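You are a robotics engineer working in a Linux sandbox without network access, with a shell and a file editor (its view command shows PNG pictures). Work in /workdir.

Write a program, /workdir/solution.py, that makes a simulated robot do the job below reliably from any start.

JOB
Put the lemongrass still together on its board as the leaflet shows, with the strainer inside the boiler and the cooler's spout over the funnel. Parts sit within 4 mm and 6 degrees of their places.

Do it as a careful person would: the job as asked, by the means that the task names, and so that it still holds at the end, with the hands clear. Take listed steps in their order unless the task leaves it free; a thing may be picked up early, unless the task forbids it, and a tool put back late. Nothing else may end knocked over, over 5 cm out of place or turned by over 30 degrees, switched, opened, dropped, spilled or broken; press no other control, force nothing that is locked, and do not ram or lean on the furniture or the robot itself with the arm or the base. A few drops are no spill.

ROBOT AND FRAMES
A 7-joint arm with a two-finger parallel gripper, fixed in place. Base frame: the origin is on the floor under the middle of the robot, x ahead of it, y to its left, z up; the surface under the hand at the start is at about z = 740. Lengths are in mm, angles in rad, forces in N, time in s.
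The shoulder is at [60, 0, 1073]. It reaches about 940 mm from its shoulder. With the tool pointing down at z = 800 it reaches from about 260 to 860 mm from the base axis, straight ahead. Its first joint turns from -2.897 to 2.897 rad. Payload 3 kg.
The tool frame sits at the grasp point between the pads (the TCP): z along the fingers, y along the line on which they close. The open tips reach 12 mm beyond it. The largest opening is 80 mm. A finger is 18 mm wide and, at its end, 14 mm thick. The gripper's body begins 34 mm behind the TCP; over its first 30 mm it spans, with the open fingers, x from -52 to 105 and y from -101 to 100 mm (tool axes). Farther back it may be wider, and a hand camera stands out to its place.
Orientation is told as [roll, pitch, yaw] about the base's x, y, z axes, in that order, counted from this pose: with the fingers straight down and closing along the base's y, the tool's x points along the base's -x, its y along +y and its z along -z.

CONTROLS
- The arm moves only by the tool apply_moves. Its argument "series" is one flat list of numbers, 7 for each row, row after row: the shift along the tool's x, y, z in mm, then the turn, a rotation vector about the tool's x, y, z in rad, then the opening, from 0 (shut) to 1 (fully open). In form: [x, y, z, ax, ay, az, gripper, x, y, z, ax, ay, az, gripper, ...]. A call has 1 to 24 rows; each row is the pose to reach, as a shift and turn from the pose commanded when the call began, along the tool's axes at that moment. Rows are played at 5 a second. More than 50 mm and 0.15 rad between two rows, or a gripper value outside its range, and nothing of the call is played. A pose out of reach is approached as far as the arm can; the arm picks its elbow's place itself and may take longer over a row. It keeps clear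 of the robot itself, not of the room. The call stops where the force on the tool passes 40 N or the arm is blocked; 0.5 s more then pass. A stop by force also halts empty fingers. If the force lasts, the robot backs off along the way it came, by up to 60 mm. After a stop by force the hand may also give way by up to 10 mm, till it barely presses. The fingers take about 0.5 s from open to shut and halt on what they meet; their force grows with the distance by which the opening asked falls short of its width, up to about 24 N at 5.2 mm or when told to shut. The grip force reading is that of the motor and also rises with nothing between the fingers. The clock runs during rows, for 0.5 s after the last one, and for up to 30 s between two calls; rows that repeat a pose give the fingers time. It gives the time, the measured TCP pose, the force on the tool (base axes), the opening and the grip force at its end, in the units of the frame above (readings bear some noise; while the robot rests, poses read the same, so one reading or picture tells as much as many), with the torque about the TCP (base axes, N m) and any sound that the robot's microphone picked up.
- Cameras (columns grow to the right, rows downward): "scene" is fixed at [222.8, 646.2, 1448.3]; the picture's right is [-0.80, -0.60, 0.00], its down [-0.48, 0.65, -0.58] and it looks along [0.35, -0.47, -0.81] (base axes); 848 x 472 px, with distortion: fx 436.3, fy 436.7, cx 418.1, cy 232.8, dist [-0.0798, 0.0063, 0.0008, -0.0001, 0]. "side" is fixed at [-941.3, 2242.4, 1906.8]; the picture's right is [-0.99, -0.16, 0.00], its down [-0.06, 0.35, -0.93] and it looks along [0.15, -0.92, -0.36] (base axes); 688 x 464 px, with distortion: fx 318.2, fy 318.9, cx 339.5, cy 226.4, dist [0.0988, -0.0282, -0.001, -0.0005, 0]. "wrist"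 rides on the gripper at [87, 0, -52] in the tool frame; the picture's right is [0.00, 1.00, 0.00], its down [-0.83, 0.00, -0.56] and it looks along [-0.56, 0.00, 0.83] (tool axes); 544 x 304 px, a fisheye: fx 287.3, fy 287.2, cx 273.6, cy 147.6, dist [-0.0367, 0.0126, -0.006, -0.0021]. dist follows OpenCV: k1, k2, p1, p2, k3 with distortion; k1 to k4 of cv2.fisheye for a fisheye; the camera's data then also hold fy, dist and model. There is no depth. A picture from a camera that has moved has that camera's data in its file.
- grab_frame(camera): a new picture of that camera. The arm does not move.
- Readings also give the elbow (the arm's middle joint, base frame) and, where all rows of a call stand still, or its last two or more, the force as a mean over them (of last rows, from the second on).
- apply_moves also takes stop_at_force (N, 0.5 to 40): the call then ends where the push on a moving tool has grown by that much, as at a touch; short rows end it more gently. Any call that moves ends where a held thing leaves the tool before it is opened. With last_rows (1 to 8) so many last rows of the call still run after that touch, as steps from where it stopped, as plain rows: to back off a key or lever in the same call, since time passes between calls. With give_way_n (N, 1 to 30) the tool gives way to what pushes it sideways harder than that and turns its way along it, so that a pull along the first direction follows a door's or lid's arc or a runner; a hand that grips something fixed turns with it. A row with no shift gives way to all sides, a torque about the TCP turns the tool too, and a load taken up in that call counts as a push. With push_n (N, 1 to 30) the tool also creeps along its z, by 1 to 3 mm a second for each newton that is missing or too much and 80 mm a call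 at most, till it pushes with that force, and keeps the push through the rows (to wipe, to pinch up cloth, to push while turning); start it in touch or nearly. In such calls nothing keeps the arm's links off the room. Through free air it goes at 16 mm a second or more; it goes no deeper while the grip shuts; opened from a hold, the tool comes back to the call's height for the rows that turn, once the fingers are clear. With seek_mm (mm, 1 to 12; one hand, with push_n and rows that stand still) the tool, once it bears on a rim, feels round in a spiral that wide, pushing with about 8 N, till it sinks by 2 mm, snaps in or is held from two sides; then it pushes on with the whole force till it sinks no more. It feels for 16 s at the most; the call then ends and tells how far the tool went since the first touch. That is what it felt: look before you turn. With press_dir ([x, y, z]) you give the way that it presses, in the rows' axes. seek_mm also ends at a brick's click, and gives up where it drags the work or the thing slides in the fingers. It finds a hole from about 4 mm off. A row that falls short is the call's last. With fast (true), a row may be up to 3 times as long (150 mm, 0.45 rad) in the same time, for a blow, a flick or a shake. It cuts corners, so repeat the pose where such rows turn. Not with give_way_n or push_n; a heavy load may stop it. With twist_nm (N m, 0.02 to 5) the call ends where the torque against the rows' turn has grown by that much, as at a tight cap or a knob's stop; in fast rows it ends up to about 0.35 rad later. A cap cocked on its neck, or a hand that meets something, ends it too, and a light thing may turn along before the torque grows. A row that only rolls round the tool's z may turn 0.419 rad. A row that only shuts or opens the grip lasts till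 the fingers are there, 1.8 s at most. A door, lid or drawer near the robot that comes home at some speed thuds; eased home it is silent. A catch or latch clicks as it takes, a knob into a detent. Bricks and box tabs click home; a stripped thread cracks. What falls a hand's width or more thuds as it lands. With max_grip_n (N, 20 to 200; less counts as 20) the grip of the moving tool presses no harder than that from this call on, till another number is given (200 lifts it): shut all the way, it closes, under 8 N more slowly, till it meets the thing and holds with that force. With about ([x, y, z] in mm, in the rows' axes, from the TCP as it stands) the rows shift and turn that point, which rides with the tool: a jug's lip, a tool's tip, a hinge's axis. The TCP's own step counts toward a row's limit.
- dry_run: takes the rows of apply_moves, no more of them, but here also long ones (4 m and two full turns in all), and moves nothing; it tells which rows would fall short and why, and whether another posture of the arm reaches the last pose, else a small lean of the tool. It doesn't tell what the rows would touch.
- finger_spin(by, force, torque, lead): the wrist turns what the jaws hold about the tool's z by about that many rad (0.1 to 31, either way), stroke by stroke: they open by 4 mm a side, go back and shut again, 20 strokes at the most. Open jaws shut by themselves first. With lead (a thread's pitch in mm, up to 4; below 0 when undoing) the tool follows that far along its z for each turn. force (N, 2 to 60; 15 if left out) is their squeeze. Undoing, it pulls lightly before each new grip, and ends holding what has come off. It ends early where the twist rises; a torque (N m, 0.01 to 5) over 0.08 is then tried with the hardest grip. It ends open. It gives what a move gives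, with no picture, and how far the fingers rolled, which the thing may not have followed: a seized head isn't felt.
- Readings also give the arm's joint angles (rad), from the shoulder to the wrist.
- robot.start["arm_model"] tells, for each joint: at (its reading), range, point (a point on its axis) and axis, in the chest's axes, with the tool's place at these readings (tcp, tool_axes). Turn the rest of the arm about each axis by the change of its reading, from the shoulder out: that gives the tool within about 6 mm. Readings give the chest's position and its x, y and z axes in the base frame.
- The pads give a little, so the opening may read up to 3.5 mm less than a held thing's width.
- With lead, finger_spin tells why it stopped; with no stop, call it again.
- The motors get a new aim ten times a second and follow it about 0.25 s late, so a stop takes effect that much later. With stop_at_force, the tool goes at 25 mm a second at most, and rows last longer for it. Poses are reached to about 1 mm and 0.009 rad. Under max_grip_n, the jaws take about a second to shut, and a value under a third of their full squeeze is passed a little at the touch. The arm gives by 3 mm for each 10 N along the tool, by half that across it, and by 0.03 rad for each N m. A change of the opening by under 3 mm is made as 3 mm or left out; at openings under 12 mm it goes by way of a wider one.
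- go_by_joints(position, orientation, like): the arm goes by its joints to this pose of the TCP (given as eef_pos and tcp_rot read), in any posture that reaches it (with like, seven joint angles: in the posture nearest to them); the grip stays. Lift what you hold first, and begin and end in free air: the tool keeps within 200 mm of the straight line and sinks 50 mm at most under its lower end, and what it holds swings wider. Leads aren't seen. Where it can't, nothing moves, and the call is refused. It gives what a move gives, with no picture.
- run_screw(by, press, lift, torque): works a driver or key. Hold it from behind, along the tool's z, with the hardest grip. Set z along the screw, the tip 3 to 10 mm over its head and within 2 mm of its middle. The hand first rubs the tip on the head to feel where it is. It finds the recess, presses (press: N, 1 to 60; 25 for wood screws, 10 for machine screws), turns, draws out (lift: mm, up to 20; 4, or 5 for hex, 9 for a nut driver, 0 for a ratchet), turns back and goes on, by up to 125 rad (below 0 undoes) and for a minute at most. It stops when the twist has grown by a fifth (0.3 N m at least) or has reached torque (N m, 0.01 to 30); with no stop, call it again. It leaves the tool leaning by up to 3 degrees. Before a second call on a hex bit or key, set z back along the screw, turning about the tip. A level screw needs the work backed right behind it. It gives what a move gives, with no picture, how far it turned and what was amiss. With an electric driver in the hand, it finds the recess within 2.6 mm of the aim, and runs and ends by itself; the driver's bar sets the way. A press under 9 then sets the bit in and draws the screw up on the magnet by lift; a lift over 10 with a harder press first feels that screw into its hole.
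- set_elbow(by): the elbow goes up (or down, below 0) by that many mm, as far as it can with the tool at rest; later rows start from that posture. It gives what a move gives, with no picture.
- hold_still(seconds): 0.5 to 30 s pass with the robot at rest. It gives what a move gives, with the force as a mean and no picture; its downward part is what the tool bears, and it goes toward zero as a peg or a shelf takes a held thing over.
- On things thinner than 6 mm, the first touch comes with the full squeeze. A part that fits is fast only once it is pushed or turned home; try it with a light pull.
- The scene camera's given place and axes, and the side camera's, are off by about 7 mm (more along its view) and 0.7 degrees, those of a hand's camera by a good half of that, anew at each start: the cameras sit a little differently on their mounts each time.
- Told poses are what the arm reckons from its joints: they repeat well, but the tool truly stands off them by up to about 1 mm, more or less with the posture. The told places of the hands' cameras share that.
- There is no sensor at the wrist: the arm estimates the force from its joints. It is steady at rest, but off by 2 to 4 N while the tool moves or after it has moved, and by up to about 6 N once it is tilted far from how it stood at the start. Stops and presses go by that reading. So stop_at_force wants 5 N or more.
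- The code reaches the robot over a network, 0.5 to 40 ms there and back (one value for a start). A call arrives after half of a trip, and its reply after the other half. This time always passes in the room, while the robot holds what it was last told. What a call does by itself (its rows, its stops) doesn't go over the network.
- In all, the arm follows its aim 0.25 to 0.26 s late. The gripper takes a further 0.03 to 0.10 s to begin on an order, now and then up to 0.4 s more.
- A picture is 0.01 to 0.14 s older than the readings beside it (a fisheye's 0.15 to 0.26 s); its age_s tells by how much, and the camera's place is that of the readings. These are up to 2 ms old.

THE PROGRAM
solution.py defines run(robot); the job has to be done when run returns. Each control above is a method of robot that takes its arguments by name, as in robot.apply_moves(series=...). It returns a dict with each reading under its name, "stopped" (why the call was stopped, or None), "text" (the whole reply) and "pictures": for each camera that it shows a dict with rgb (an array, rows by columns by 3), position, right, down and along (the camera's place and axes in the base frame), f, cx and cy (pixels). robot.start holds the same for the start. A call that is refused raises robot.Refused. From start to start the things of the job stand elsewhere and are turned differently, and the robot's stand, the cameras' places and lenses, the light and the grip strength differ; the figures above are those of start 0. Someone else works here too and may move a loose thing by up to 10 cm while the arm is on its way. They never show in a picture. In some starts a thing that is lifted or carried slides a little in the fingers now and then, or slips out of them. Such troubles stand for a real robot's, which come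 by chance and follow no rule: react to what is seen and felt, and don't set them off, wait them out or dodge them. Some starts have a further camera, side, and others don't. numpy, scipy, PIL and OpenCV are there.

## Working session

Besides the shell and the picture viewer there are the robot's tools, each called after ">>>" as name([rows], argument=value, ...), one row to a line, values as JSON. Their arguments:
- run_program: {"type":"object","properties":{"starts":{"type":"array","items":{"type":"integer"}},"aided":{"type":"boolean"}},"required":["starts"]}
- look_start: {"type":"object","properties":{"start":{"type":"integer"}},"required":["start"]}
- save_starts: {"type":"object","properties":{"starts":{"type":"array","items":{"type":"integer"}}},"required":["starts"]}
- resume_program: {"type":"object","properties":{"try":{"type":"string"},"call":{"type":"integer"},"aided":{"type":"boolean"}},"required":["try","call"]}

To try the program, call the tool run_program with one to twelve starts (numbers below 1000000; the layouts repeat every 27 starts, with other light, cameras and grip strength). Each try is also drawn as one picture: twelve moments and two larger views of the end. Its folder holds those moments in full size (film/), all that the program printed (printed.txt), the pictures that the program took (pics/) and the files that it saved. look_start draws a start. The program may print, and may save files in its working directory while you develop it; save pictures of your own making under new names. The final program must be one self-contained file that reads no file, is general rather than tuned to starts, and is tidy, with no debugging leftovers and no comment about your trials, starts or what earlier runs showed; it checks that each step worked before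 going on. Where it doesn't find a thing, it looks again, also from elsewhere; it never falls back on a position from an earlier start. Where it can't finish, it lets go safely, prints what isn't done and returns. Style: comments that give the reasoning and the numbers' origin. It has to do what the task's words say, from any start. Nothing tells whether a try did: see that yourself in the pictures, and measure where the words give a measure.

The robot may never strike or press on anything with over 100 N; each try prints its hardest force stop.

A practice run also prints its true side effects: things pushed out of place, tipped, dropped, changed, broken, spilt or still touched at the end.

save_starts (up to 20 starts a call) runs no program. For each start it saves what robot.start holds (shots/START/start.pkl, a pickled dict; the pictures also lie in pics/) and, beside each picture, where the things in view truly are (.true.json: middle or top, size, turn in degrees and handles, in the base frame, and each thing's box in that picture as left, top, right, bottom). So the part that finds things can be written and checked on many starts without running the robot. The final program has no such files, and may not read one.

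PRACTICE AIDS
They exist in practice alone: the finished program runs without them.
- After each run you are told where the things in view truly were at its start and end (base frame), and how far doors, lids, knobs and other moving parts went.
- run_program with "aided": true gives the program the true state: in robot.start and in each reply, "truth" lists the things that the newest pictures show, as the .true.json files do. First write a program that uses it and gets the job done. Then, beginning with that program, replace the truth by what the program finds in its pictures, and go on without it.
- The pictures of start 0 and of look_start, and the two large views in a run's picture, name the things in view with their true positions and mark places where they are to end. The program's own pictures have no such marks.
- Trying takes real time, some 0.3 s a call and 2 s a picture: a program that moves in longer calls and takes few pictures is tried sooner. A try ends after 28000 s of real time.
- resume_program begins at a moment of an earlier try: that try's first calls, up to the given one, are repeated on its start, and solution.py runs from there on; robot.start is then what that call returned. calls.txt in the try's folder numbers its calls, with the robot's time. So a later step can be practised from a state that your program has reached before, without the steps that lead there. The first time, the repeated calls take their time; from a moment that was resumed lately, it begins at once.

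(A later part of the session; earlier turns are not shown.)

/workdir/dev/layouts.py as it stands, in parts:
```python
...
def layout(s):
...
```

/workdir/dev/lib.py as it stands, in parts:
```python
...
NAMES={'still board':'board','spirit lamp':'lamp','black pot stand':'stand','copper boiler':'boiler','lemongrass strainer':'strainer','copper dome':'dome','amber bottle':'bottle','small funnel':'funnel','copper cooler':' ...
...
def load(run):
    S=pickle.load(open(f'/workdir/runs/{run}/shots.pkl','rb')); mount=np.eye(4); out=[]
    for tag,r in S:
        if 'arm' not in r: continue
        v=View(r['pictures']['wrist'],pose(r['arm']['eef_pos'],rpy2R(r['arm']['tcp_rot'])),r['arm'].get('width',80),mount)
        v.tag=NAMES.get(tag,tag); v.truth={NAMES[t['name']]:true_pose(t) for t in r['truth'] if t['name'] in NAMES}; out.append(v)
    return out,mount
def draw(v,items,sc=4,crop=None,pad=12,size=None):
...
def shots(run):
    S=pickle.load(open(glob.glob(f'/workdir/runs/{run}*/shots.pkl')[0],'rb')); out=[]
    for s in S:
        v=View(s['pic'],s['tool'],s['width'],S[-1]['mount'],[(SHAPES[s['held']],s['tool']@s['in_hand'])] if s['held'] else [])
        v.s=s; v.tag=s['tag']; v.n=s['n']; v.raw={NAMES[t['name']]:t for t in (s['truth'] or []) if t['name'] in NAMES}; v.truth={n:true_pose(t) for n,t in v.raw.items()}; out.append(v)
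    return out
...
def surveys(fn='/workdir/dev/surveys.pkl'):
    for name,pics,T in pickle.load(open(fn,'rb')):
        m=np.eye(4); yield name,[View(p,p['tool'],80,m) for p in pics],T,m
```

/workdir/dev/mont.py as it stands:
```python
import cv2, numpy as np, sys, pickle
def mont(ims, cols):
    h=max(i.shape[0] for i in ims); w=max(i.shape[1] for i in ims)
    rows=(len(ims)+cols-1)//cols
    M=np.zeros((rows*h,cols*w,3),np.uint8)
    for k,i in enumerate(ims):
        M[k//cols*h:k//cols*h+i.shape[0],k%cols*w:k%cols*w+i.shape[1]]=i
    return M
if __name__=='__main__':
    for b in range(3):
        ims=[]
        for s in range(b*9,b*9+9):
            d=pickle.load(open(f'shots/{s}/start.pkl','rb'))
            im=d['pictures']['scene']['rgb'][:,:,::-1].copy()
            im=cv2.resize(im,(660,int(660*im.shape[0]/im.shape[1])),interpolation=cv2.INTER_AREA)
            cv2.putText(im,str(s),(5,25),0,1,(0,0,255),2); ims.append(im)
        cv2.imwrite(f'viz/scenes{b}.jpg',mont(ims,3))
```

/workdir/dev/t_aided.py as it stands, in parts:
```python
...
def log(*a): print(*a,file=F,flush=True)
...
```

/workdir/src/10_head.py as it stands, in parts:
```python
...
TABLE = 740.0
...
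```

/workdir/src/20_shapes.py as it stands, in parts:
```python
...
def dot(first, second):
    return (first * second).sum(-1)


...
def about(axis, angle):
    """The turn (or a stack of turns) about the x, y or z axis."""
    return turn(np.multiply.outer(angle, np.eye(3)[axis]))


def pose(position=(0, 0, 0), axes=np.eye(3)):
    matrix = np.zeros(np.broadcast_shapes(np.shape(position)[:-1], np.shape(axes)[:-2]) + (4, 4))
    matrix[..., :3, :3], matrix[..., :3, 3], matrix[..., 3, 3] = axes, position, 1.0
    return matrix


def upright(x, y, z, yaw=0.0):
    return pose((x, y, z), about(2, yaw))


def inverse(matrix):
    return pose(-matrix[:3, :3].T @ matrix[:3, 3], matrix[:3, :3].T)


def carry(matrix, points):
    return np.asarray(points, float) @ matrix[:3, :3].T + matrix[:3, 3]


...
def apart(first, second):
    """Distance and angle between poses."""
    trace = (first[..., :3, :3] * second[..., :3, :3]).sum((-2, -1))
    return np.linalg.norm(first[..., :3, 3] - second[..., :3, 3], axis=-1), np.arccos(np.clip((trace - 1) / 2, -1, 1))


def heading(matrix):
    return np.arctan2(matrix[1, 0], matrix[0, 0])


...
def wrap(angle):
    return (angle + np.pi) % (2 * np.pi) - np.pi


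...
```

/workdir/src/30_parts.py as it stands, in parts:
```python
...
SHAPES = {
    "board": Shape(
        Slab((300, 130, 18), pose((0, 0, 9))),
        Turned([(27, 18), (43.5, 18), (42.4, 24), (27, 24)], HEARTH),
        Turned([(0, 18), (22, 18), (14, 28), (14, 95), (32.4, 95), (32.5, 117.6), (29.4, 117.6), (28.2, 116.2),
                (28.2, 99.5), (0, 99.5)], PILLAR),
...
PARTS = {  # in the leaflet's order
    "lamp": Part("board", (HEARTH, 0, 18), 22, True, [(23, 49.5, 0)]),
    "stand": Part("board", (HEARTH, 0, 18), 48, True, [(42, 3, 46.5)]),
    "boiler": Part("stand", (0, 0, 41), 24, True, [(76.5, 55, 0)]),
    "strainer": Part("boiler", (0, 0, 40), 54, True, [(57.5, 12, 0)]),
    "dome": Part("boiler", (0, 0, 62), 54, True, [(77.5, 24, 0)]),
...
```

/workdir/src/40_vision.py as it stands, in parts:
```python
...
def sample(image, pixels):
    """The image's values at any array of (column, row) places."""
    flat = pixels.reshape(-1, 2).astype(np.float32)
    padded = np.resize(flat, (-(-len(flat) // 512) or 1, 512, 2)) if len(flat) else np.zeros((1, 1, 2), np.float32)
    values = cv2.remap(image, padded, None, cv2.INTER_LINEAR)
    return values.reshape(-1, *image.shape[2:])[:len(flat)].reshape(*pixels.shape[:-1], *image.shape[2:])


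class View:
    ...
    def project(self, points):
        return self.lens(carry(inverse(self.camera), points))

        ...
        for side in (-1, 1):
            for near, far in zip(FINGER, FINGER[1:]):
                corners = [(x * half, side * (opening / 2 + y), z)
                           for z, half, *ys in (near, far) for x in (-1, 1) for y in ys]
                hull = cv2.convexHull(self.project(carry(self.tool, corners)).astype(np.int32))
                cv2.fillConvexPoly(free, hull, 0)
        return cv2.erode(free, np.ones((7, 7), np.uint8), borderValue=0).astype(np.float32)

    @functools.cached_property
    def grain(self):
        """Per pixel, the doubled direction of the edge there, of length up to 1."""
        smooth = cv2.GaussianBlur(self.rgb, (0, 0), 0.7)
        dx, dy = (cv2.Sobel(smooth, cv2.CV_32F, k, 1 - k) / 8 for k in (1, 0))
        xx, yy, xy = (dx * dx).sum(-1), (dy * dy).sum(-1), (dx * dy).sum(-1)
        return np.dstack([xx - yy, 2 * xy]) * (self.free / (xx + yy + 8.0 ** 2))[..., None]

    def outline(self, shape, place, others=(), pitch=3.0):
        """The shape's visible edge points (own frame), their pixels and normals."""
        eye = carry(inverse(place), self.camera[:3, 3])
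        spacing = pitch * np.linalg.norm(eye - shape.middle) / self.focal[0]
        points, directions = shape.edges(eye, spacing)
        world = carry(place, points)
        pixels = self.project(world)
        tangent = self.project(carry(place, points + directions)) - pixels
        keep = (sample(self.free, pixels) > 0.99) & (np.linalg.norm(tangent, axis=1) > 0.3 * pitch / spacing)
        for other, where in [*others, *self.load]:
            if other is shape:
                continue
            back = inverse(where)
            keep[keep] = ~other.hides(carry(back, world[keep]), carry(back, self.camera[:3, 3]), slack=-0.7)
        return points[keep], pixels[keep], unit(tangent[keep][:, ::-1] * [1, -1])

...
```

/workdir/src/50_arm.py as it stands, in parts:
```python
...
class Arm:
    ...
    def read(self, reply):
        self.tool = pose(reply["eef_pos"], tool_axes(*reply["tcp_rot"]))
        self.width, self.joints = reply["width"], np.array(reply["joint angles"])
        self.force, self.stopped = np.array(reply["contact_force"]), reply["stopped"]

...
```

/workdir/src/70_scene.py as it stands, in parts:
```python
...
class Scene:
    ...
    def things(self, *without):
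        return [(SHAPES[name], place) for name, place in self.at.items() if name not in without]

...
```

View /workdir/viz/a.jpg

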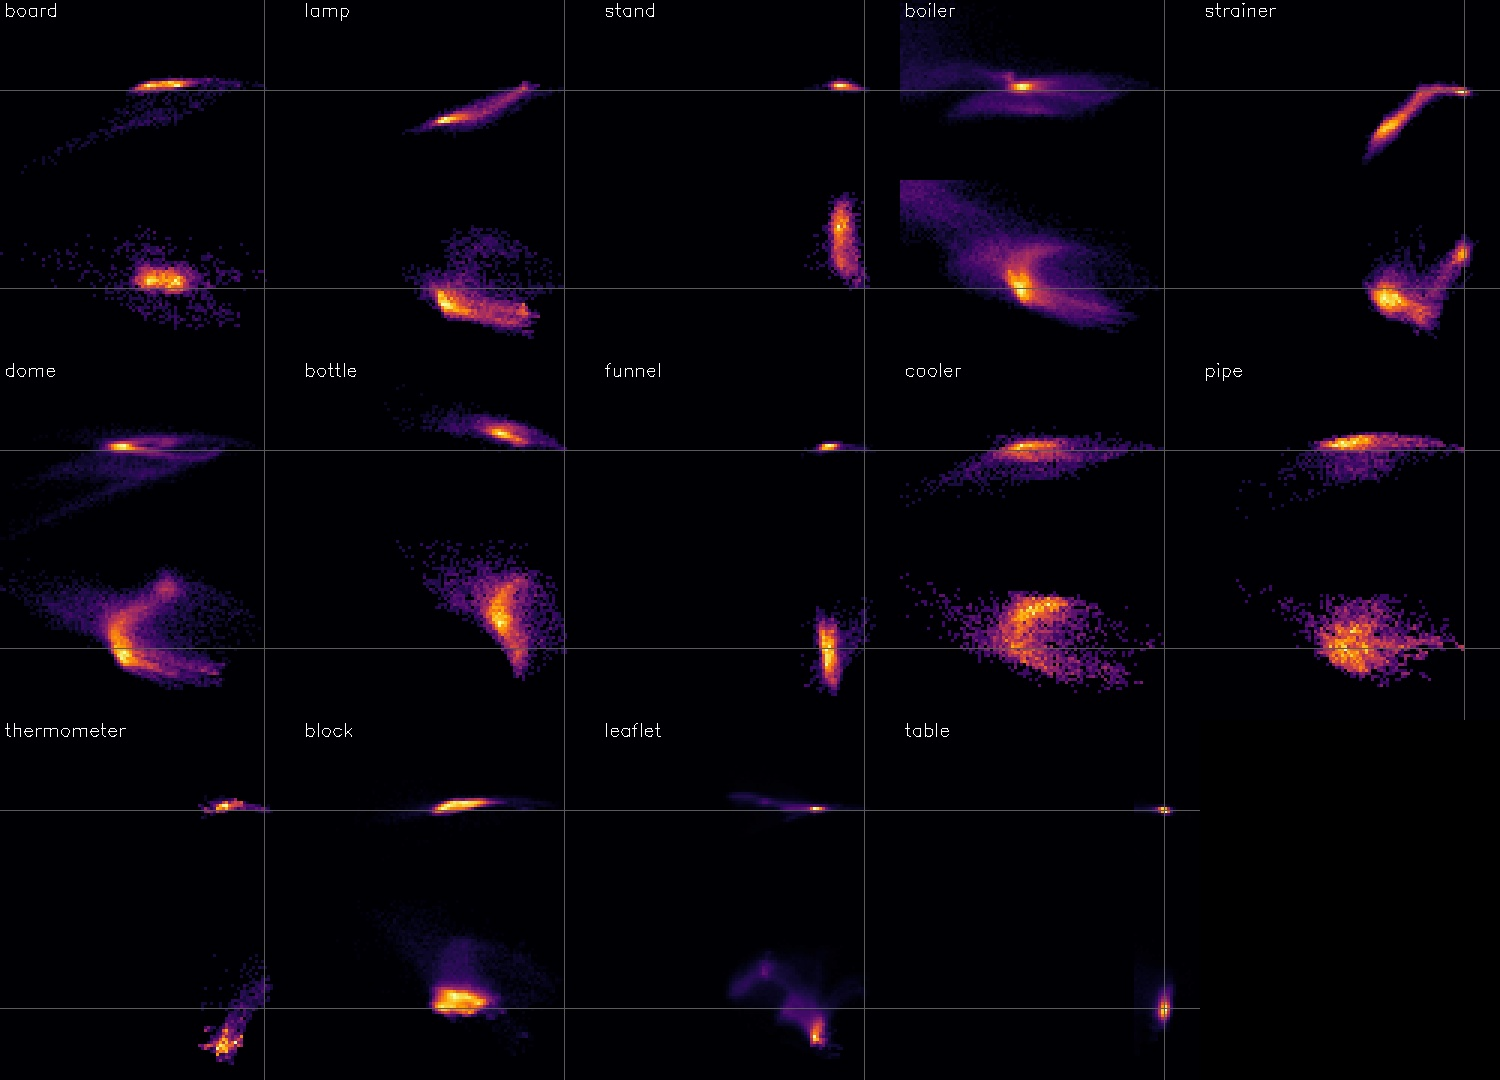

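```bash
cd /workdir && python3 - <<'E'
import re
s=open('src/40_vision.py').read()
s=s.replace('''    def outline(self, shape, place, others=(), pitch=3.0):''','''    @functools.cached_property
    def tints(self):
        """Per pixel: blue against red, green against both, and brightness, all as logarithms."""
        red, green, blue = np.log(cv2.GaussianBlur(self.rgb, (0, 0), 0.8) + 8).transpose(2, 0, 1)
        return np.dstack([blue - red, green - (red + blue) / 2, (red + green + blue) / 3])

    def outline(self, shape, place, others=(), pitch=3.0):''')
open('src/40_vision.py','w').write(s)
E
cat > src/45_find.py <<'E'

# ----------------------------------------------------------------------------
# Finding things: colours propose places, edges confirm them.
# ----------------------------------------------------------------------------

# Middle and spread of each surface's tints, counted from the table's blue, which takes out the light's colour.
SURFACES = {
    "table": ((0.0, 0.0, -0.05), (0.05, 0.025, 0.25)),
    "wood": ((-0.86, -0.03, -0.14), (0.15, 0.025, 0.16)),
    "copper": ((-1.12, -0.01, -0.2), (0.3, 0.06, 0.5)),
    "brass": ((-0.85, 0.14, 0.2), (0.22, 0.05, 0.35)),
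    "grass": ((-0.56, 0.17, 0.15), (0.12, 0.07, 0.3)),
    "black": ((-0.18, -0.02, -0.85), (0.07, 0.025, 0.3)),
    "amber": ((-0.5, -0.1, -0.6), (0.13, 0.035, 0.4)),
    "pale": ((-0.33, -0.02, 0.25), (0.08, 0.025, 0.35)),
}
MADE_OF = {"board": "wood", "block": "wood", "leaflet": "pale", "boiler": "copper", "dome": "copper",
           "cooler": "copper", "stand": "black", "strainer": "grass", "lamp": "brass", "bottle": "amber",
           "thermometer": "pale", "funnel": "pale", "pipe": "copper"}
CELL = 5.0


def table_tints(views):
    """The table is the bluest large surface in view."""
    tints = np.vstack([view.tints[view.free > 0][::7] for view in views])
    return np.median(tints[tints[:, 0] > np.percentile(tints[:, 0], 92) - 0.12], axis=0)


def likeness(view, surface, blue):
    """Per pixel, the chance that it shows this surface."""
    tints = view.tints - blue.astype(np.float32)
    odds = {name: np.exp(-0.5 * (((tints - np.float32(middle)) / np.float32(spread)) ** 2).sum(-1)) / np.prod(spread)
            for name, (middle, spread) in SURFACES.items()}
    return odds[surface] / (sum(odds.values()) + 1.0)


class Space:
    """Cells of the room over a rectangle of the table, and where they fall in some views."""

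    def __init__(self, views, blue, frame, half, height):
        self.views, self.blue, self.frame = views, blue, frame
        lines = [np.arange(-h, h + 1, CELL) for h in half] + [np.arange(0, height + 1, CELL)]
        self.cells = carry(frame, np.stack(np.meshgrid(*lines, indexing="ij"), -1))
        self.seen = []
        for view in views:
            pixels = view.project(self.cells.reshape(-1, 3)).astype(np.float32)
            inside = np.flatnonzero(sample(view.free, pixels) > 0.99)
            self.seen.append((inside, pixels[inside]))

    def share(self, surface):
        """For each cell, the share of the views in which it looks like this surface."""
        total, count = np.zeros((2, self.cells[..., 0].size), np.float32)
        for view, (inside, pixels) in zip(self.views, self.seen):
            total[inside] += sample(likeness(view, surface, self.blue), pixels)
            count[inside] += 1
        return (total / (count + 0.2)).reshape(self.cells.shape[:3])

    def propose(self, name, stances, known, count):
        """The likeliest poses for a thing: a stance, moved to where its colour fills it and ends around it."""
        shape, share = SHAPES[name], self.share(MADE_OF[name])
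        for other, place in known:
            near = ((self.cells - carry(place, other.middle)) ** 2).sum(-1) < (other.radius + CELL) ** 2
            share[near] *= other.distance(carry(inverse(place), self.cells[near])) > 3
        pad = int((shape.radius + np.linalg.norm(shape.middle) + 20) / CELL)
        share = np.pad(share.transpose(2, 0, 1), ((0, 0), (pad, pad), (pad, pad)))
        rows, columns = self.cells.shape[:2]
        found = []
        for stance in stances:
            score = np.zeros((rows, columns), np.float32)
            for points, weight in zip(probes(name), (1.0, -0.7)):
                cells = np.rint(carry(stance, points) / CELL).astype(int)
                cells = cells[(cells[:, 2] >= 0) & (cells[:, 2] < len(share))] + [pad, pad, 0]
                score += weight / max(len(cells), 1) * sum(share[z, x:x + rows, y:y + columns] for x, y, z in cells)
            peaks = np.argwhere((score == cv2.dilate(score, np.ones((5, 5)))) & (score > 0.02))
            found += [(score[x, y], pose(self.cells[x, y, 0], self.frame[:3, :3]) @ stance) for x, y in peaks]
        return sorted(found, key=lambda entry: -entry[0])[:count]


@functools.cache
def probes(name):
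    """Points spread through a thing, and points a little way round it."""
    shape = SHAPES[name]
    points = np.random.default_rng(0).uniform(shape.skin.min(0) - 16, shape.skin.max(0) + 16, (20000, 3))
    distance = shape.distance(points)
    return points[distance < 0.5][:120], points[(distance > 8) & (distance < 16)][:120]


def find_table(views, blue):
    """The table top's frame (x along it, y away from the robot) and half its length and depth."""
    space = Space(views, blue, upright(400, 0, TABLE), (1000, 1300), 0)
    labels, _ = ndimage.label(ndimage.binary_opening(space.share("table")[..., 0] > 0.45, iterations=2))
    top = space.cells[labels == np.bincount(labels[labels > 0]).argmax()][:, 0, :2]
    middle, size, angle = cv2.minAreaRect(top.astype(np.float32))
    yaw = np.radians(angle) + np.pi / 2 * (size[1] > size[0])
    yaw += np.pi * (np.dot(middle, [-np.sin(yaw), np.cos(yaw)]) < 0)
    return upright(*middle, TABLE, yaw), np.array([max(size), min(size)]) / 2
E
cd dev && cat > t_table.py <<'E'
from lib import *
import time
for name,V,T,m in surveys():
    t0=time.time(); blue=table_tints(V); fr,half=find_table(V,blue); inv=inverse(fr)
    b=carry(inv,[0,0,740]); P=np.array([carry(inv,p[:3,3]) for n,p in T.items() if n in PARTS]); 
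    lf=(np.round(carry(inv,T['leaflet'][:3,3])[:2]),round(np.degrees(wrap(heading(T['leaflet'])-heading(fr))))) if 'leaflet' in T else ''
    print(name[4:],'yaw %.0f'%np.degrees(wrap(heading(fr))),'size',np.round(half*2),'base',np.round(b[:2]),'x',np.round([P[:,0].min(),P[:,0].max()]),'y',np.round([P[:,1].min(),P[:,1].max()]),lf,'%.1fs'%(time.time()-t0))
E
python3 t_table.py
```

```text
start27 yaw -45 size [1178.  684.] base [-289. -697.] x [-410.  393.] y [-289.   79.] (array([122., 209.]), -3) 0.8s
start28 yaw -45 size [1195.  700.] base [-251. -704.] x [-497.  392.] y [-276.  103.] (array([-49., 231.]), 3) 0.7s
start29 yaw -45 size [1198.  694.] base [-245. -752.] x [-409.  419.] y [-287.   63.] (array([ 18., 216.]), 1) 0.7s
start30 yaw -45 size [1202.  700.] base [-159. -704.] x [-425.  360.] y [-286.   39.] (array([-31., 195.]), -2) 0.7s
start31 yaw -46 size [1192.  683.] base [-152. -792.] x [-508.  328.] y [-269.   37.]  0.7s
start32 yaw -45 size [1199.  704.] base [-302. -705.] x [-454.  328.] y [-285.   50.] (array([ 60., 202.]), 0) 0.6s
start33 yaw -45 size [1190.  690.] base [-149. -704.] x [-439.  425.] y [-304.   66.] (array([ 56., 204.]), 0) 0.6s
start34 yaw -46 size [1192.  684.] base [ -98. -745.] x [-497.  291.] y [-287.  118.] (array([ 67., 215.]), -2) 0.6s
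start35 yaw -45 size [1202.  704.] base [-106. -655.] x [-429.  381.] y [-285.   87.] (array([ -5., 226.]), -3) 0.6s
start36 yaw -45 size [1213.  718.] base [-210. -663.] x [-490.  354.] y [-308.   -7.] (array([ 93., 210.]), -6) 0.7s
start37 yaw -45 size [1198.  704.] base [-147. -808.] x [-439.  221.] y [-281.   36.]  0.6s
start38 yaw -45 size [1188.  700.] base [-251. -700.] x [-514.  435.] y [-296.   18.] (array([-21., 206.]), -8) 0.6s
start3 yaw -45 size [1191.  689.] base [-147. -705.] x [-413.  372.] y [-287.   37.] (array([-19., 193.]), -2) 0.6s
start11 yaw -45 size [1209.  707.] base [-262. -707.] x [-525.  424.] y [-303.   11.] (array([-31., 199.]), -8) 0.6s
start13 yaw -45 size [1206.  709.] base [-210. -708.] x [-401.  285.] y [-286.  -10.] (array([-13., 160.]), -1) 0.6s
start14 yaw -45 size [1188.  693.] base [ -95. -707.] x [-460.  386.] y [-277.   43.] (array([ 97., 208.]), -6) 0.6s
start16 yaw -45 size [1195.  697.] base [-148. -758.] x [-474.  398.] y [-281.   23.] (array([-102.,  209.]), 8) 0.6s
start17 yaw -45 size [1202.  707.] base [ -95. -661.] x [-453.  270.] y [-296.  113.] (array([-100.,  203.]), 0) 0.6s
start18 yaw -45 size [1205.  705.] base [-209. -757.] x [-500.  397.] y [-256.   80.] (array([ 32., 186.]), 8) 0.6s
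start7 yaw -45 size [1196.  698.] base [-110. -753.] x [-499.  289.] y [-296.  114.] (array([ 72., 204.]), -3) 0.6s
start9 yaw -45 size [1188.  700.] base [-202. -658.] x [-482.  363.] y [-303.   -1.] (array([102., 216.]), -6) 0.6s
```

```bash
cd /workdir/dev && cat > t_az.py <<'E'
from layouts import *
L={s:layout(s) for s in range(27)}
pickle.dump(L,open('layouts.pkl','wb'))
for s,T in L.items():
    P=np.array([p[:2,3] for n,p in T.items() if n in PARTS]); az=np.degrees(np.arctan2(P[:,1],P[:,0])); r=np.hypot(*P.T)
    st=pickle.load(open(f'../shots/{s}/start.pkl','rb'))
    print(s,len(T),'az %.0f..%.0f r %.0f..%.0f'%(az.min(),az.max(),r.min(),r.max()),'leaf %.0f'%np.degrees(heading(T['leaflet'])) if 'leaflet' in T else '','board',np.round(T['board'][:2,3]) if 'board' in T else '',np.round(st['eef_pos']),st['tcp_rot'])
E
python3 t_az.py
```

```text
0 13 az -13..56 r 442..927 leaf -48 board [653. 249.] [ 407.  157. 1012.] [0.0, 0.0, 0.0]
1 13 az -6..69 r 439..930 leaf -42 board [621. 244.] [ 245.  363. 1018.] [0.0, 0.0, 0.0]
2 13 az -5..60 r 485..942 leaf -44 board [640. 287.] [ 387.  292. 1089.] [0.0, 0.0, 0.0]
3 13 az -1..68 r 431..763 leaf -47 board [436. 387.] [476. -96. 999.] [0.0, 0.0, 0.0]
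4 12 az 4..71 r 540..860  board [594. 382.] [ 446.  192. 1020.] [0.0, 0.0, 0.0]
5 13 az -10..60 r 484..916 leaf -45 board [616. 214.] [ 252.  446. 1084.] [0.0, 0.0, 0.0]
6 13 az -7..76 r 466..902 leaf -45 board [557. 304.] [ 425.   98. 1097.] [0.0, 0.0, 0.0]
7 13 az 9..79 r 460..892 leaf -48 board [527. 422.] [ 418.   91. 1020.] [-0.002, 0.0, 0.0]
8 13 az -6..70 r 427..767 leaf -48 board [481. 320.] [ 443.  307. 1008.] [-0.002, 0.002, 0.0]
9 13 az -7..76 r 394..820 leaf -51 board [496. 194.] [210. 334. 996.] [0.0, 0.0, 0.0]
10 12 az 13..67 r 550..860  board [491. 418.] [ 178.  436. 1071.] [0.0, 0.0, 0.0]
11 13 az -13..67 r 427..807 leaf -53 board [648. 270.] [ 392.  328. 1067.] [0.0, 0.0, 0.0]
12 12 az 3..65 r 451..796  board [506. 315.] [ 473.  174. 1087.] [0.0, 0.0, 0.0]
13 11 az -2..63 r 446..795  board [559. 276.] [ 188.  362. 1092.] [0.0, 0.0, 0.002]
14 11 az -2..83 r 445..867  board [494. 315.] [ 121.  383. 1098.] [0.0, 0.0, 0.0]
15 11 az 9..65 r 519..909  board [518. 469.] [ 357.  431. 1053.] [0.0, 0.0, 0.0]
16 12 az -1..74 r 506..800  board [557. 339.] [ 544.   -0. 1030.] [0.0, 0.0, 0.0]
17 12 az 6..88 r 396..846  board [351. 362.] [ 420.  255. 1052.] [0.002, 0.0, 0.0]
18 11 az -4..73 r 542..856  board [626. 397.] [ 518.  -52. 1016.] [0.0, 0.002, 0.0]
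19 11 az 2..76 r 483..858  board [558. 323.] [ 363.  426. 1048.] [0.0, -0.002, -0.001]
20 12 az 19..89 r 410..859 leaf -41 board [341. 431.] [226. 511. 997.] [0.0, 0.0, 0.0]
21 12 az -56..33 r 358..832  board [ 574. -139.] [ 382. -222. 1038.] [0.0, 0.0, 0.002]
22 11 az -39..24 r 518..919  board [ 716. -143.] [ 392.  124. 1053.] [0.0, -0.002, 0.002]
23 11 az -27..52 r 433..795  board [608. 135.] [436. 212. 999.] [-0.002, 0.0, 0.0]
24 11 az 1..67 r 615..877  board [517. 308.] [ 543. -107. 1092.] [0.0, 0.0, 0.0]
25 11 az -10..63 r 474..898  board [570. 220.] [428. 228. 993.] [0.0, 0.0, 0.0]
26 12 az -8..80 r 435..829 leaf -42 board [451. 244.] [ 372.  312. 1083.] [0.0, 0.0, 0.0]
```

```bash
cd /workdir/dev && cat > t_prop.py <<'E'
from lib import *
import time
R=collections.defaultdict(list)
for name,V,T,m in surveys():
    t0=time.time(); blue=table_tints(V); fr,half=find_table(V,blue)
    sp=Space(V,blue,fr,half,130); known=[]
    for n in MADE_OF:
        if n not in T: continue
        rnd=n in PARTS and PARTS[n].round
        st=pose(axes=about(2,np.radians(np.arange(0,360,360 if rnd else 6))))
        P=sp.propose(n,st,known,200)
        ok=[apart(p,T[n])[0]<14 and (rnd or abs(wrap((heading(p)-heading(T[n]))*(2 if n=='block' else 1)))<(0.3 if n!='cooler' else 9)) for s,p in P]
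        k=ok.index(True) if any(ok) else -1
        R[n].append((k,round(float(P[k][0]),2),round(float(apart(P[k][1],T[n])[0]))) if P else None)
        known.append((SHAPES[n],T[n]))
    print('%.0fs'%(time.time()-t0),end=' ')
print()
for n,r in R.items(): print(n,' '.join('%d/%.2f/%d'%x if x else '-' for x in r))
E
python3 t_prop.py
```

```text
12s 13s 13s 11s 9s 11s 10s 10s 10s 13s 11s 13s 14s 13s 14s 14s 13s 15s 15s 15s 14s 
board 86/0.28/6 195/0.25/3 86/0.31/10 14/0.29/12 127/0.26/10 -1/0.27/285 38/0.26/9 98/0.28/11 85/0.28/12 48/0.28/11 53/0.27/8 174/0.27/5 62/0.29/14 125/0.28/11 152/0.26/9 46/0.31/10 -1/0.26/390 52/0.28/9 70/0.30/12 36/0.28/9 29/0.30/10
block 0/0.48/8 0/0.50/2 0/0.59/2 0/0.45/2 0/0.50/10 0/0.55/9 0/0.48/7 0/0.54/2 0/0.51/1 0/0.45/7 0/0.47/9 0/0.54/6 0/0.56/1 0/0.50/8 0/0.52/7 0/0.57/7 0/0.56/5 0/0.46/3 0/0.52/8 0/0.49/8 0/0.54/6
leaflet 166/0.35/9 -1/0.36/200 -1/0.35/60 -1/0.35/146 -1/0.35/208 -1/0.34/97 168/0.36/8 -1/0.35/27 -1/0.36/82 -1/0.35/239 35/0.38/12 -1/0.35/114 169/0.37/5 118/0.37/12 143/0.36/11 -1/0.35/561 -1/0.35/22 -1/0.35/257 195/0.35/12
boiler 0/0.32/2 0/0.32/6 0/0.34/2 0/0.34/8 0/0.34/9 0/0.28/3 0/0.41/3 0/0.42/4 0/0.39/2 0/0.33/6 0/0.45/6 0/0.36/1 0/0.29/4 0/0.39/6 0/0.37/3 0/0.34/10 0/0.30/2 0/0.41/5 0/0.34/7 0/0.43/2 0/0.38/4
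dome 1/0.33/5 1/0.41/8 1/0.24/7 1/0.41/8 0/0.39/13 1/0.39/1 1/0.44/4 0/0.43/6 0/0.41/7 0/0.40/5 1/0.36/0 0/0.40/7 1/0.32/6 0/0.42/5 1/0.35/6 0/0.41/6 1/0.33/6 0/0.44/3 0/0.42/4 0/0.48/4 0/0.45/3
cooler 0/0.48/5 0/0.55/5 0/0.49/7 0/0.57/7 3/0.49/11 0/0.54/5 0/0.58/5 0/0.54/7 0/0.49/8 0/0.48/1 0/0.54/5 0/0.50/7 0/0.54/3 0/0.55/7 0/0.52/2 0/0.54/8 0/0.54/3 0/0.50/6 0/0.55/2 0/0.58/4 0/0.50/4
stand 0/0.54/7 0/0.60/8 0/0.53/3 0/0.58/6 -1/0.03/412 0/0.58/4 0/0.51/4 0/0.52/9 0/0.58/8 0/0.55/5 0/0.55/3 0/0.51/6 0/0.50/4 0/0.56/5 0/0.59/1 0/0.46/3 0/0.57/3 0/0.57/3 0/0.56/3 0/0.57/2 0/0.59/3
strainer 0/0.43/9 0/0.40/10 -1/0.02/231 0/0.40/7 0/0.35/14 0/0.37/9 0/0.42/13 0/0.41/6 0/0.41/14 0/0.48/4 0/0.40/11 0/0.40/13 -1/0.02/147 0/0.35/12 0/0.45/13 -1/0.02/589 -1/0.02/736 -1/0.02/357 0/0.33/13 0/0.42/8 0/0.53/5
lamp 0/0.39/6 0/0.46/9 0/0.27/2 0/0.57/4 0/0.45/10 0/0.48/4 0/0.63/0 0/0.61/4 0/0.54/5 0/0.48/9 0/0.56/2 0/0.51/7 0/0.46/5 0/0.53/6 0/0.35/7 0/0.44/0 0/0.28/2 0/0.66/4 0/0.44/2 0/0.59/3 0/0.57/3
bottle 0/0.56/5 0/0.61/4 0/0.55/5 0/0.61/6 0/0.55/9 0/0.70/1 0/0.66/3 0/0.62/5 0/0.68/3 0/0.55/7 0/0.67/4 0/0.55/7 0/0.60/3 0/0.58/6 0/0.59/3 0/0.65/5 0/0.68/4 0/0.62/2 0/0.64/2 0/0.61/4 0/0.60/2
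thermometer 1/0.67/8 0/0.65/2 0/0.72/3 0/0.69/5 4/0.52/9 0/0.65/4 0/0.72/10 0/0.68/2 1/0.58/4 44/0.34/14 3/0.60/4 0/0.71/4 0/0.69/3 1/0.59/11 0/0.67/6 0/0.75/6 0/0.72/3 1/0.57/4 0/0.60/7 0/0.70/6 2/0.56/6
funnel 0/0.52/2 65/0.29/13 0/0.58/6 0/0.65/4 17/0.37/8 1/0.46/7 4/0.46/6 0/0.54/4 0/0.53/3 17/0.41/1 4/0.48/5 0/0.53/3 0/0.62/3 5/0.42/4 5/0.43/6 0/0.62/6 0/0.61/5 4/0.42/3 5/0.44/3 0/0.61/3 0/0.62/4
pipe 15/0.26/14 0/0.35/12 -1/0.19/150 -1/0.24/416 -1/0.21/668 -1/0.20/513 139/0.22/4 56/0.23/4 -1/0.17/410 -1/0.19/157 -1/0.21/460 -1/0.20/385 -1/0.16/271 -1/0.24/291 -1/0.24/298 -1/0.23/90 -1/0.18/584 72/0.23/1 -1/0.23/441 91/0.28/5 78/0.23/3
```

```bash
cd /workdir/dev && cat > t_leaf.py <<'E'
from lib import *
V=shots('012_start7'); at=V[12].s['at']; P=at['leaflet']
ims=[draw(v,[(SHAPES['leaflet'],P,[])],sc=1.15,crop=[0,0,544,304]) for v in [V[i] for i in (0,7,8,10,12,13)]]
cv2.imwrite('../viz/a.jpg',mont(ims,3)); print(V[7].raw.get('leaflet'),V[12].raw.get('leaflet'))
import json
for t in json.load(open(glob.glob('../shots/0/pics/*scene.true.json')[0]))['things']:
    if t['name'] not in NAMES or t['name']=='leaflet': print(t)
E
python3 t_leaf.py
```

```text
{'name': 'leaflet', 'centre': [801.0, 554.0, 873.0], 'size': [420.0, 193.0, 265.0], 'yaw': -48.0, 'tilt': 0, 'foot_top_z': [740.0, 1005.0]} {'name': 'leaflet', 'centre': [801.0, 554.0, 873.0], 'size': [420.0, 193.0, 265.0], 'yaw': -48.0, 'tilt': 0, 'foot_top_z': [740.0, 1005.0]}
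```

View /workdir/viz/a.jpg

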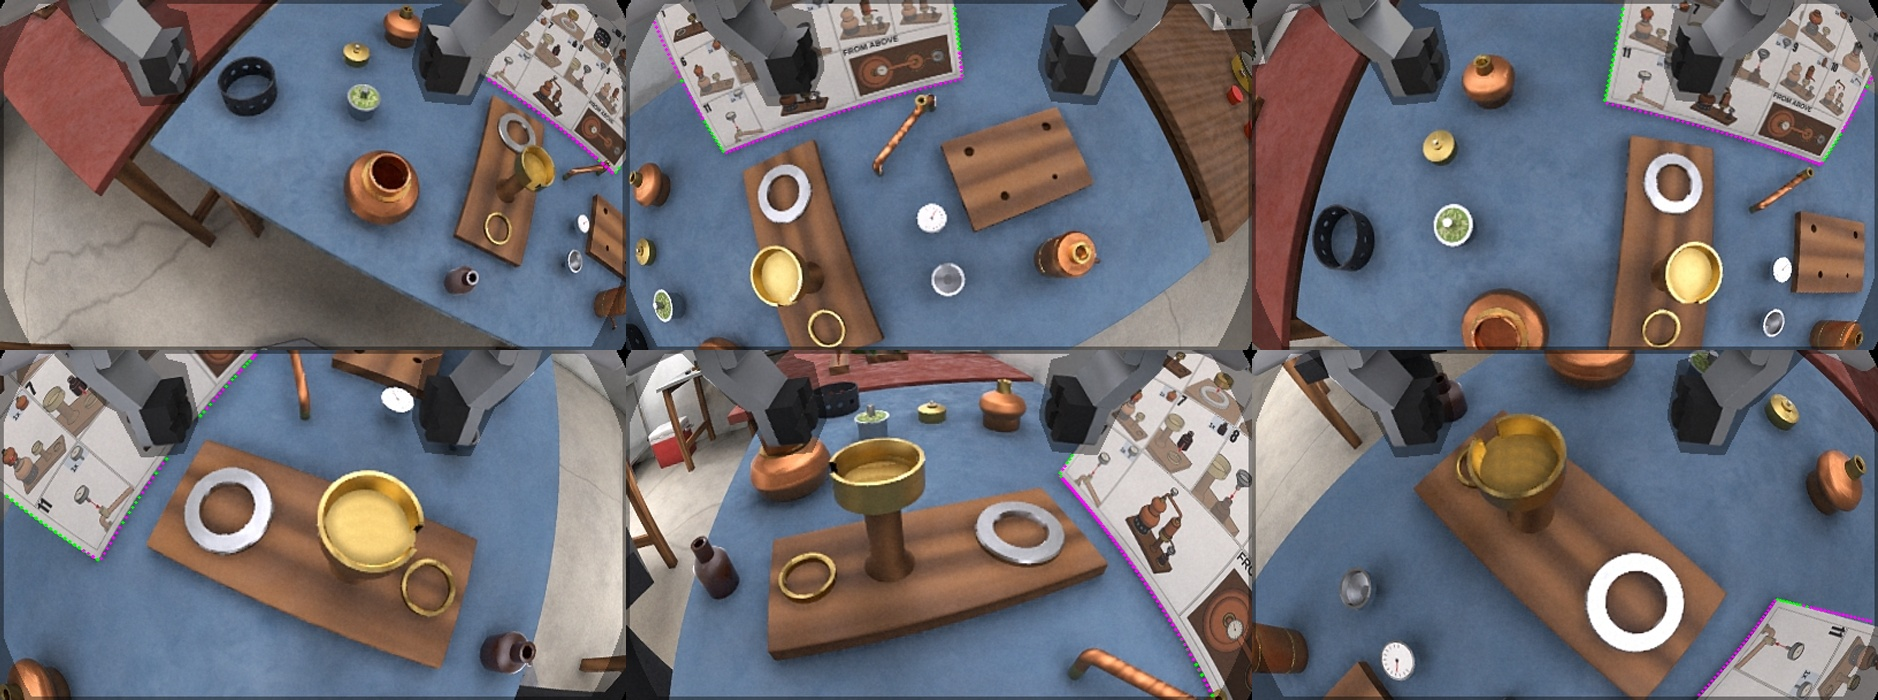

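```bash
cd /workdir && python3 - <<'E'
s=open('src/45_find.py').read()
a=s.index('class Space:'); b=s.index('def find_table')
s=s[:a]+'''def covered(view, things):
    """1 where the picture shows one of these things."""
    mask = np.zeros(view.free.shape, np.uint8)
    for shape, place in things:
        cv2.fillConvexPoly(mask, cv2.convexHull(view.project(carry(place, shape.skin)).astype(np.int32)), 1)
    return cv2.dilate(mask, np.ones((5, 5), np.uint8))


@functools.cache
def filling(name):
    """Points spread through a thing."""
    shape = SHAPES[name]
    points = np.random.default_rng(0).uniform(shape.skin.min(0), shape.skin.max(0), (60000, 3))
    return points[shape.distance(points) < 0]


def relief(name, stance, layers, half):
    """Cells (x, y, layer) of a thing's upper surface, and cells as high in a band round it."""
    cells = np.rint(carry(stance, filling(name)) / CELL - [0, 0, 0.5]).astype(int) + [half, half, 0]
    top = np.full((2 * half + 1, 2 * half + 1), -1, np.float32)
    np.maximum.at(top, tuple(cells[:, :2].T), cells[:, 2].clip(0))
    band = np.where(cv2.dilate(top, np.ones((3, 3))) < 0, cv2.dilate(top, np.ones((7, 7))), -1)
    for heights in (top, band):
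        places = np.argwhere((heights >= 0) & (heights < layers))
        places = np.random.default_rng(0).permutation(places)[:100]
        yield np.column_stack([places, heights[tuple(places.T)].astype(int)])


class Space:
    """Cells of the room over a rectangle of the table, and where they fall in some views."""

    def __init__(self, views, blue, frame, half, height):
        self.views, self.blue, self.frame = views, blue, frame
        lines = [np.arange(0, height + 1, CELL)] + [np.arange(-h, h + 1, CELL) for h in half]
        self.cells = carry(frame, np.stack(np.meshgrid(*lines, indexing="ij"), -1)[..., [1, 2, 0]])
        self.seen = []
        for view in views:
            pixels = view.project(self.cells.reshape(-1, 3)).astype(np.float32)
            inside = np.flatnonzero(sample(view.free, pixels) > 0.99)
            self.seen.append((inside, pixels[inside]))

    def share(self, surface, known=()):
        """For each cell, the share of the views in which it looks like this surface."""
        sums = np.zeros((self.cells[..., 0].size, 2), np.float32)
        for view, (inside, pixels) in zip(self.views, self.seen):
            counts = 1 - covered(view, known).astype(np.float32)
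            sums[inside] += sample(np.dstack([likeness(view, surface, self.blue) * counts, counts]), pixels)
        return (sums[:, 0] / (sums[:, 1] + 0.5)).reshape(self.cells.shape[:3])

    def propose(self, name, stances, known, count):
        """The likeliest poses for a thing: where its colour covers its top and ends around it.

        stances: for each way of resting, the poses at the origin as it is turned round evenly.
        """
        half = int(np.linalg.norm(SHAPES[name].skin, axis=1).max() / CELL) + 12
        share = np.pad(self.share(MADE_OF[name], known), ((0, 0), (half, half), (half, half)))
        rows, columns = self.cells.shape[1:3]
        found = []
        for turns in stances:
            score = np.zeros((len(turns), rows, columns), np.float32)
            for k, stance in enumerate(turns):
                for cells, weight in zip(relief(name, stance, len(share), half), (1.0, -0.7)):
                    score[k] += weight / len(cells) * sum(share[z, x:x + rows, y:y + columns] for x, y, z in cells)
            peaks = (score == ndimage.maximum_filter(score, 5, mode=("wrap", "nearest", "nearest"))) & (score > 0.02)
            found += [(score[k, x, y], (0, x, y), turns[k]) for k, x, y in np.argwhere(peaks)]
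        found.sort(key=lambda entry: -entry[0])
        return [(s, pose(self.cells[cell], self.frame[:3, :3]) @ stance) for s, cell, stance in found[:count]]


'''+s[b:]
s=s.replace('space.share("table")[..., 0] > 0.45','space.share("table")[0] > 0.4').replace('top = space.cells[labels == np.bincount(labels[labels > 0]).argmax()][:, 0, :2]','top = space.cells[0, labels == np.bincount(labels[labels > 0]).argmax(), :2]')
open('src/45_find.py','w').write(s)
E
cd dev && sed -i 's/sp.propose(n,st,known,200)/sp.propose(n,[st],known,200)/; s/known.append((SHAPES\[n\],T\[n\]))/known+=[(SHAPES[n],T[n])] if n not in ("board","block") else []/' t_prop.py && python3 t_prop.py
```

```text
12s 10s 10s 10s 10s 10s 10s 10s 10s 10s 9s 10s 10s 9s 9s 9s 9s 9s 9s 10s 10s 
board 1/0.54/12 1/0.48/9 1/0.53/4 3/0.47/10 2/0.49/6 2/0.52/4 2/0.46/9 4/0.52/1 0/0.54/8 6/0.46/9 2/0.47/2 5/0.51/5 6/0.47/6 5/0.49/7 3/0.52/5 7/0.52/5 0/0.54/9 3/0.48/4 2/0.50/7 1/0.52/6 8/0.46/6
block -1/0.17/331 0/0.70/5 0/0.77/4 0/0.65/11 -1/0.15/345 0/0.78/9 0/0.64/7 0/0.77/8 0/0.73/5 0/0.66/5 0/0.67/9 0/0.74/5 0/0.75/5 0/0.73/7 0/0.75/7 0/0.77/6 0/0.78/1 0/0.67/2 0/0.74/8 0/0.68/5 0/0.70/6
leaflet -1/0.34/280 -1/0.35/271 -1/0.33/440 -1/0.34/160 -1/0.34/51 -1/0.33/141 -1/0.35/210 -1/0.34/492 -1/0.34/166 34/0.44/12 -1/0.34/88 -1/0.33/172 10/0.51/9 -1/0.34/50 -1/0.33/221 17/0.49/12 43/0.40/14 -1/0.34/182 -1/0.33/112
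boiler 0/0.34/11 0/0.38/10 0/0.29/4 0/0.37/10 -1/0.02/425 0/0.33/3 0/0.42/1 0/0.46/8 0/0.44/5 0/0.39/3 -1/0.02/306 0/0.40/6 0/0.33/9 0/0.45/3 0/0.38/4 0/0.33/4 0/0.33/2 0/0.48/6 0/0.37/6 0/0.47/4 0/0.40/8
dome -1/0.02/465 0/0.43/13 9/0.19/8 -1/0.02/344 -1/0.02/245 0/0.40/9 0/0.42/13 -1/0.02/585 -1/0.02/410 0/0.44/12 -1/0.02/533 -1/0.02/301 -1/0.02/128 -1/0.02/803 -1/0.02/329 -1/0.02/747 2/0.32/12 0/0.51/8 -1/0.02/422 -1/0.02/391 0/0.39/7
cooler -1/0.11/131 -1/0.09/975 8/0.23/13 5/0.32/14 -1/0.17/583 0/0.32/12 0/0.34/4 0/0.32/13 0/0.34/10 0/0.37/13 0/0.31/13 -1/0.11/512 1/0.31/13 2/0.35/13 29/0.29/9 46/0.31/11 0/0.31/10 0/0.34/7 0/0.36/12 0/0.38/4 3/0.25/7
stand 0/0.46/7 0/0.57/9 0/0.41/5 0/0.55/10 -1/0.03/260 0/0.56/7 0/0.40/7 0/0.51/13 0/0.57/8 0/0.60/10 0/0.54/3 0/0.42/13 0/0.49/6 0/0.52/7 0/0.50/8 0/0.47/10 0/0.54/3 0/0.59/3 0/0.59/7 0/0.55/7 0/0.53/8
strainer 0/0.44/12 0/0.43/5 0/0.47/6 0/0.47/11 0/0.41/14 0/0.42/8 0/0.46/3 0/0.46/5 0/0.46/3 0/0.44/2 0/0.45/5 0/0.46/3 0/0.48/3 0/0.46/5 0/0.41/6 0/0.46/6 0/0.41/5 0/0.46/6 0/0.40/3 0/0.47/5 0/0.43/5
lamp 0/0.34/11 0/0.44/9 1/0.22/6 0/0.68/11 -1/0.02/432 0/0.58/6 0/0.61/5 0/0.65/13 0/0.56/6 0/0.48/6 0/0.57/7 0/0.48/9 0/0.50/10 0/0.53/6 0/0.34/4 0/0.41/5 0/0.30/3 0/0.63/4 0/0.49/3 0/0.62/10 0/0.52/5
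bottle 0/0.36/9 0/0.48/11 0/0.33/7 -1/0.02/485 0/0.41/8 0/0.54/6 0/0.47/7 0/0.47/12 0/0.61/7 0/0.51/6 0/0.56/4 -1/0.02/372 0/0.42/9 0/0.53/6 0/0.46/3 0/0.46/10 0/0.51/6 0/0.56/9 0/0.52/7 0/0.42/6 0/0.37/3
thermometer -1/0.02/182 0/0.76/2 1/0.70/3 0/0.79/6 1/0.59/9 0/0.74/4 0/0.78/4 0/0.79/3 1/0.67/5 9/0.50/6 1/0.67/4 0/0.76/4 1/0.75/0 0/0.68/8 0/0.76/6 1/0.77/3 0/0.76/3 1/0.67/4 0/0.70/3 1/0.79/1 1/0.72/6
funnel 0/0.59/7 18/0.37/5 0/0.67/4 0/0.74/7 8/0.46/12 0/0.61/7 0/0.64/5 0/0.72/4 0/0.66/3 0/0.56/2 0/0.64/4 0/0.69/3 0/0.72/3 0/0.58/4 0/0.61/2 0/0.74/6 0/0.70/5 0/0.61/3 0/0.61/3 0/0.74/3 0/0.70/4
pipe -1/0.06/844 0/0.45/12 -1/0.06/150 -1/0.09/218 -1/0.09/238 53/0.14/9 34/0.19/4 49/0.14/9 37/0.17/7 43/0.15/5 65/0.15/5 -1/0.07/192 -1/0.05/71 53/0.17/10 47/0.15/9 43/0.17/5 44/0.14/11 19/0.26/10 42/0.21/6 23/0.24/14 32/0.20/12
```

```bash
cd /workdir/dev && cat > t_like.py <<'E'
from lib import *
COL={'table':(120,60,20),'wood':(0,70,130),'copper':(0,0,255),'brass':(0,255,255),'grass':(0,200,0),'black':(60,60,60),'amber':(200,0,200),'pale':(255,255,255)}
ims=[]
for k,(name,V,T,m) in enumerate(surveys()):
    if k not in (0,2,12): continue
    blue=table_tints(V)
    v=max(V,key=lambda v:sum(sample(v.free,v.project(carry(T[n],SHAPES[n].middle)[None]))[0]*w for n,w in(('pipe',3),('dome',1),('cooler',1),('block',1))))
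    im=sum(likeness(v,s,blue)[...,None]*np.array(c) for s,c in COL.items())
    ims+=[np.ascontiguousarray(cv2.resize(i[::-1,::-1].astype(np.uint8),None,fx=1.5,fy=1.5)) for i in (v.rgb[...,::-1],im)]
cv2.imwrite('../viz/a.jpg',mont(ims,2))
E
python3 t_like.py
```

```text
(no output)
```

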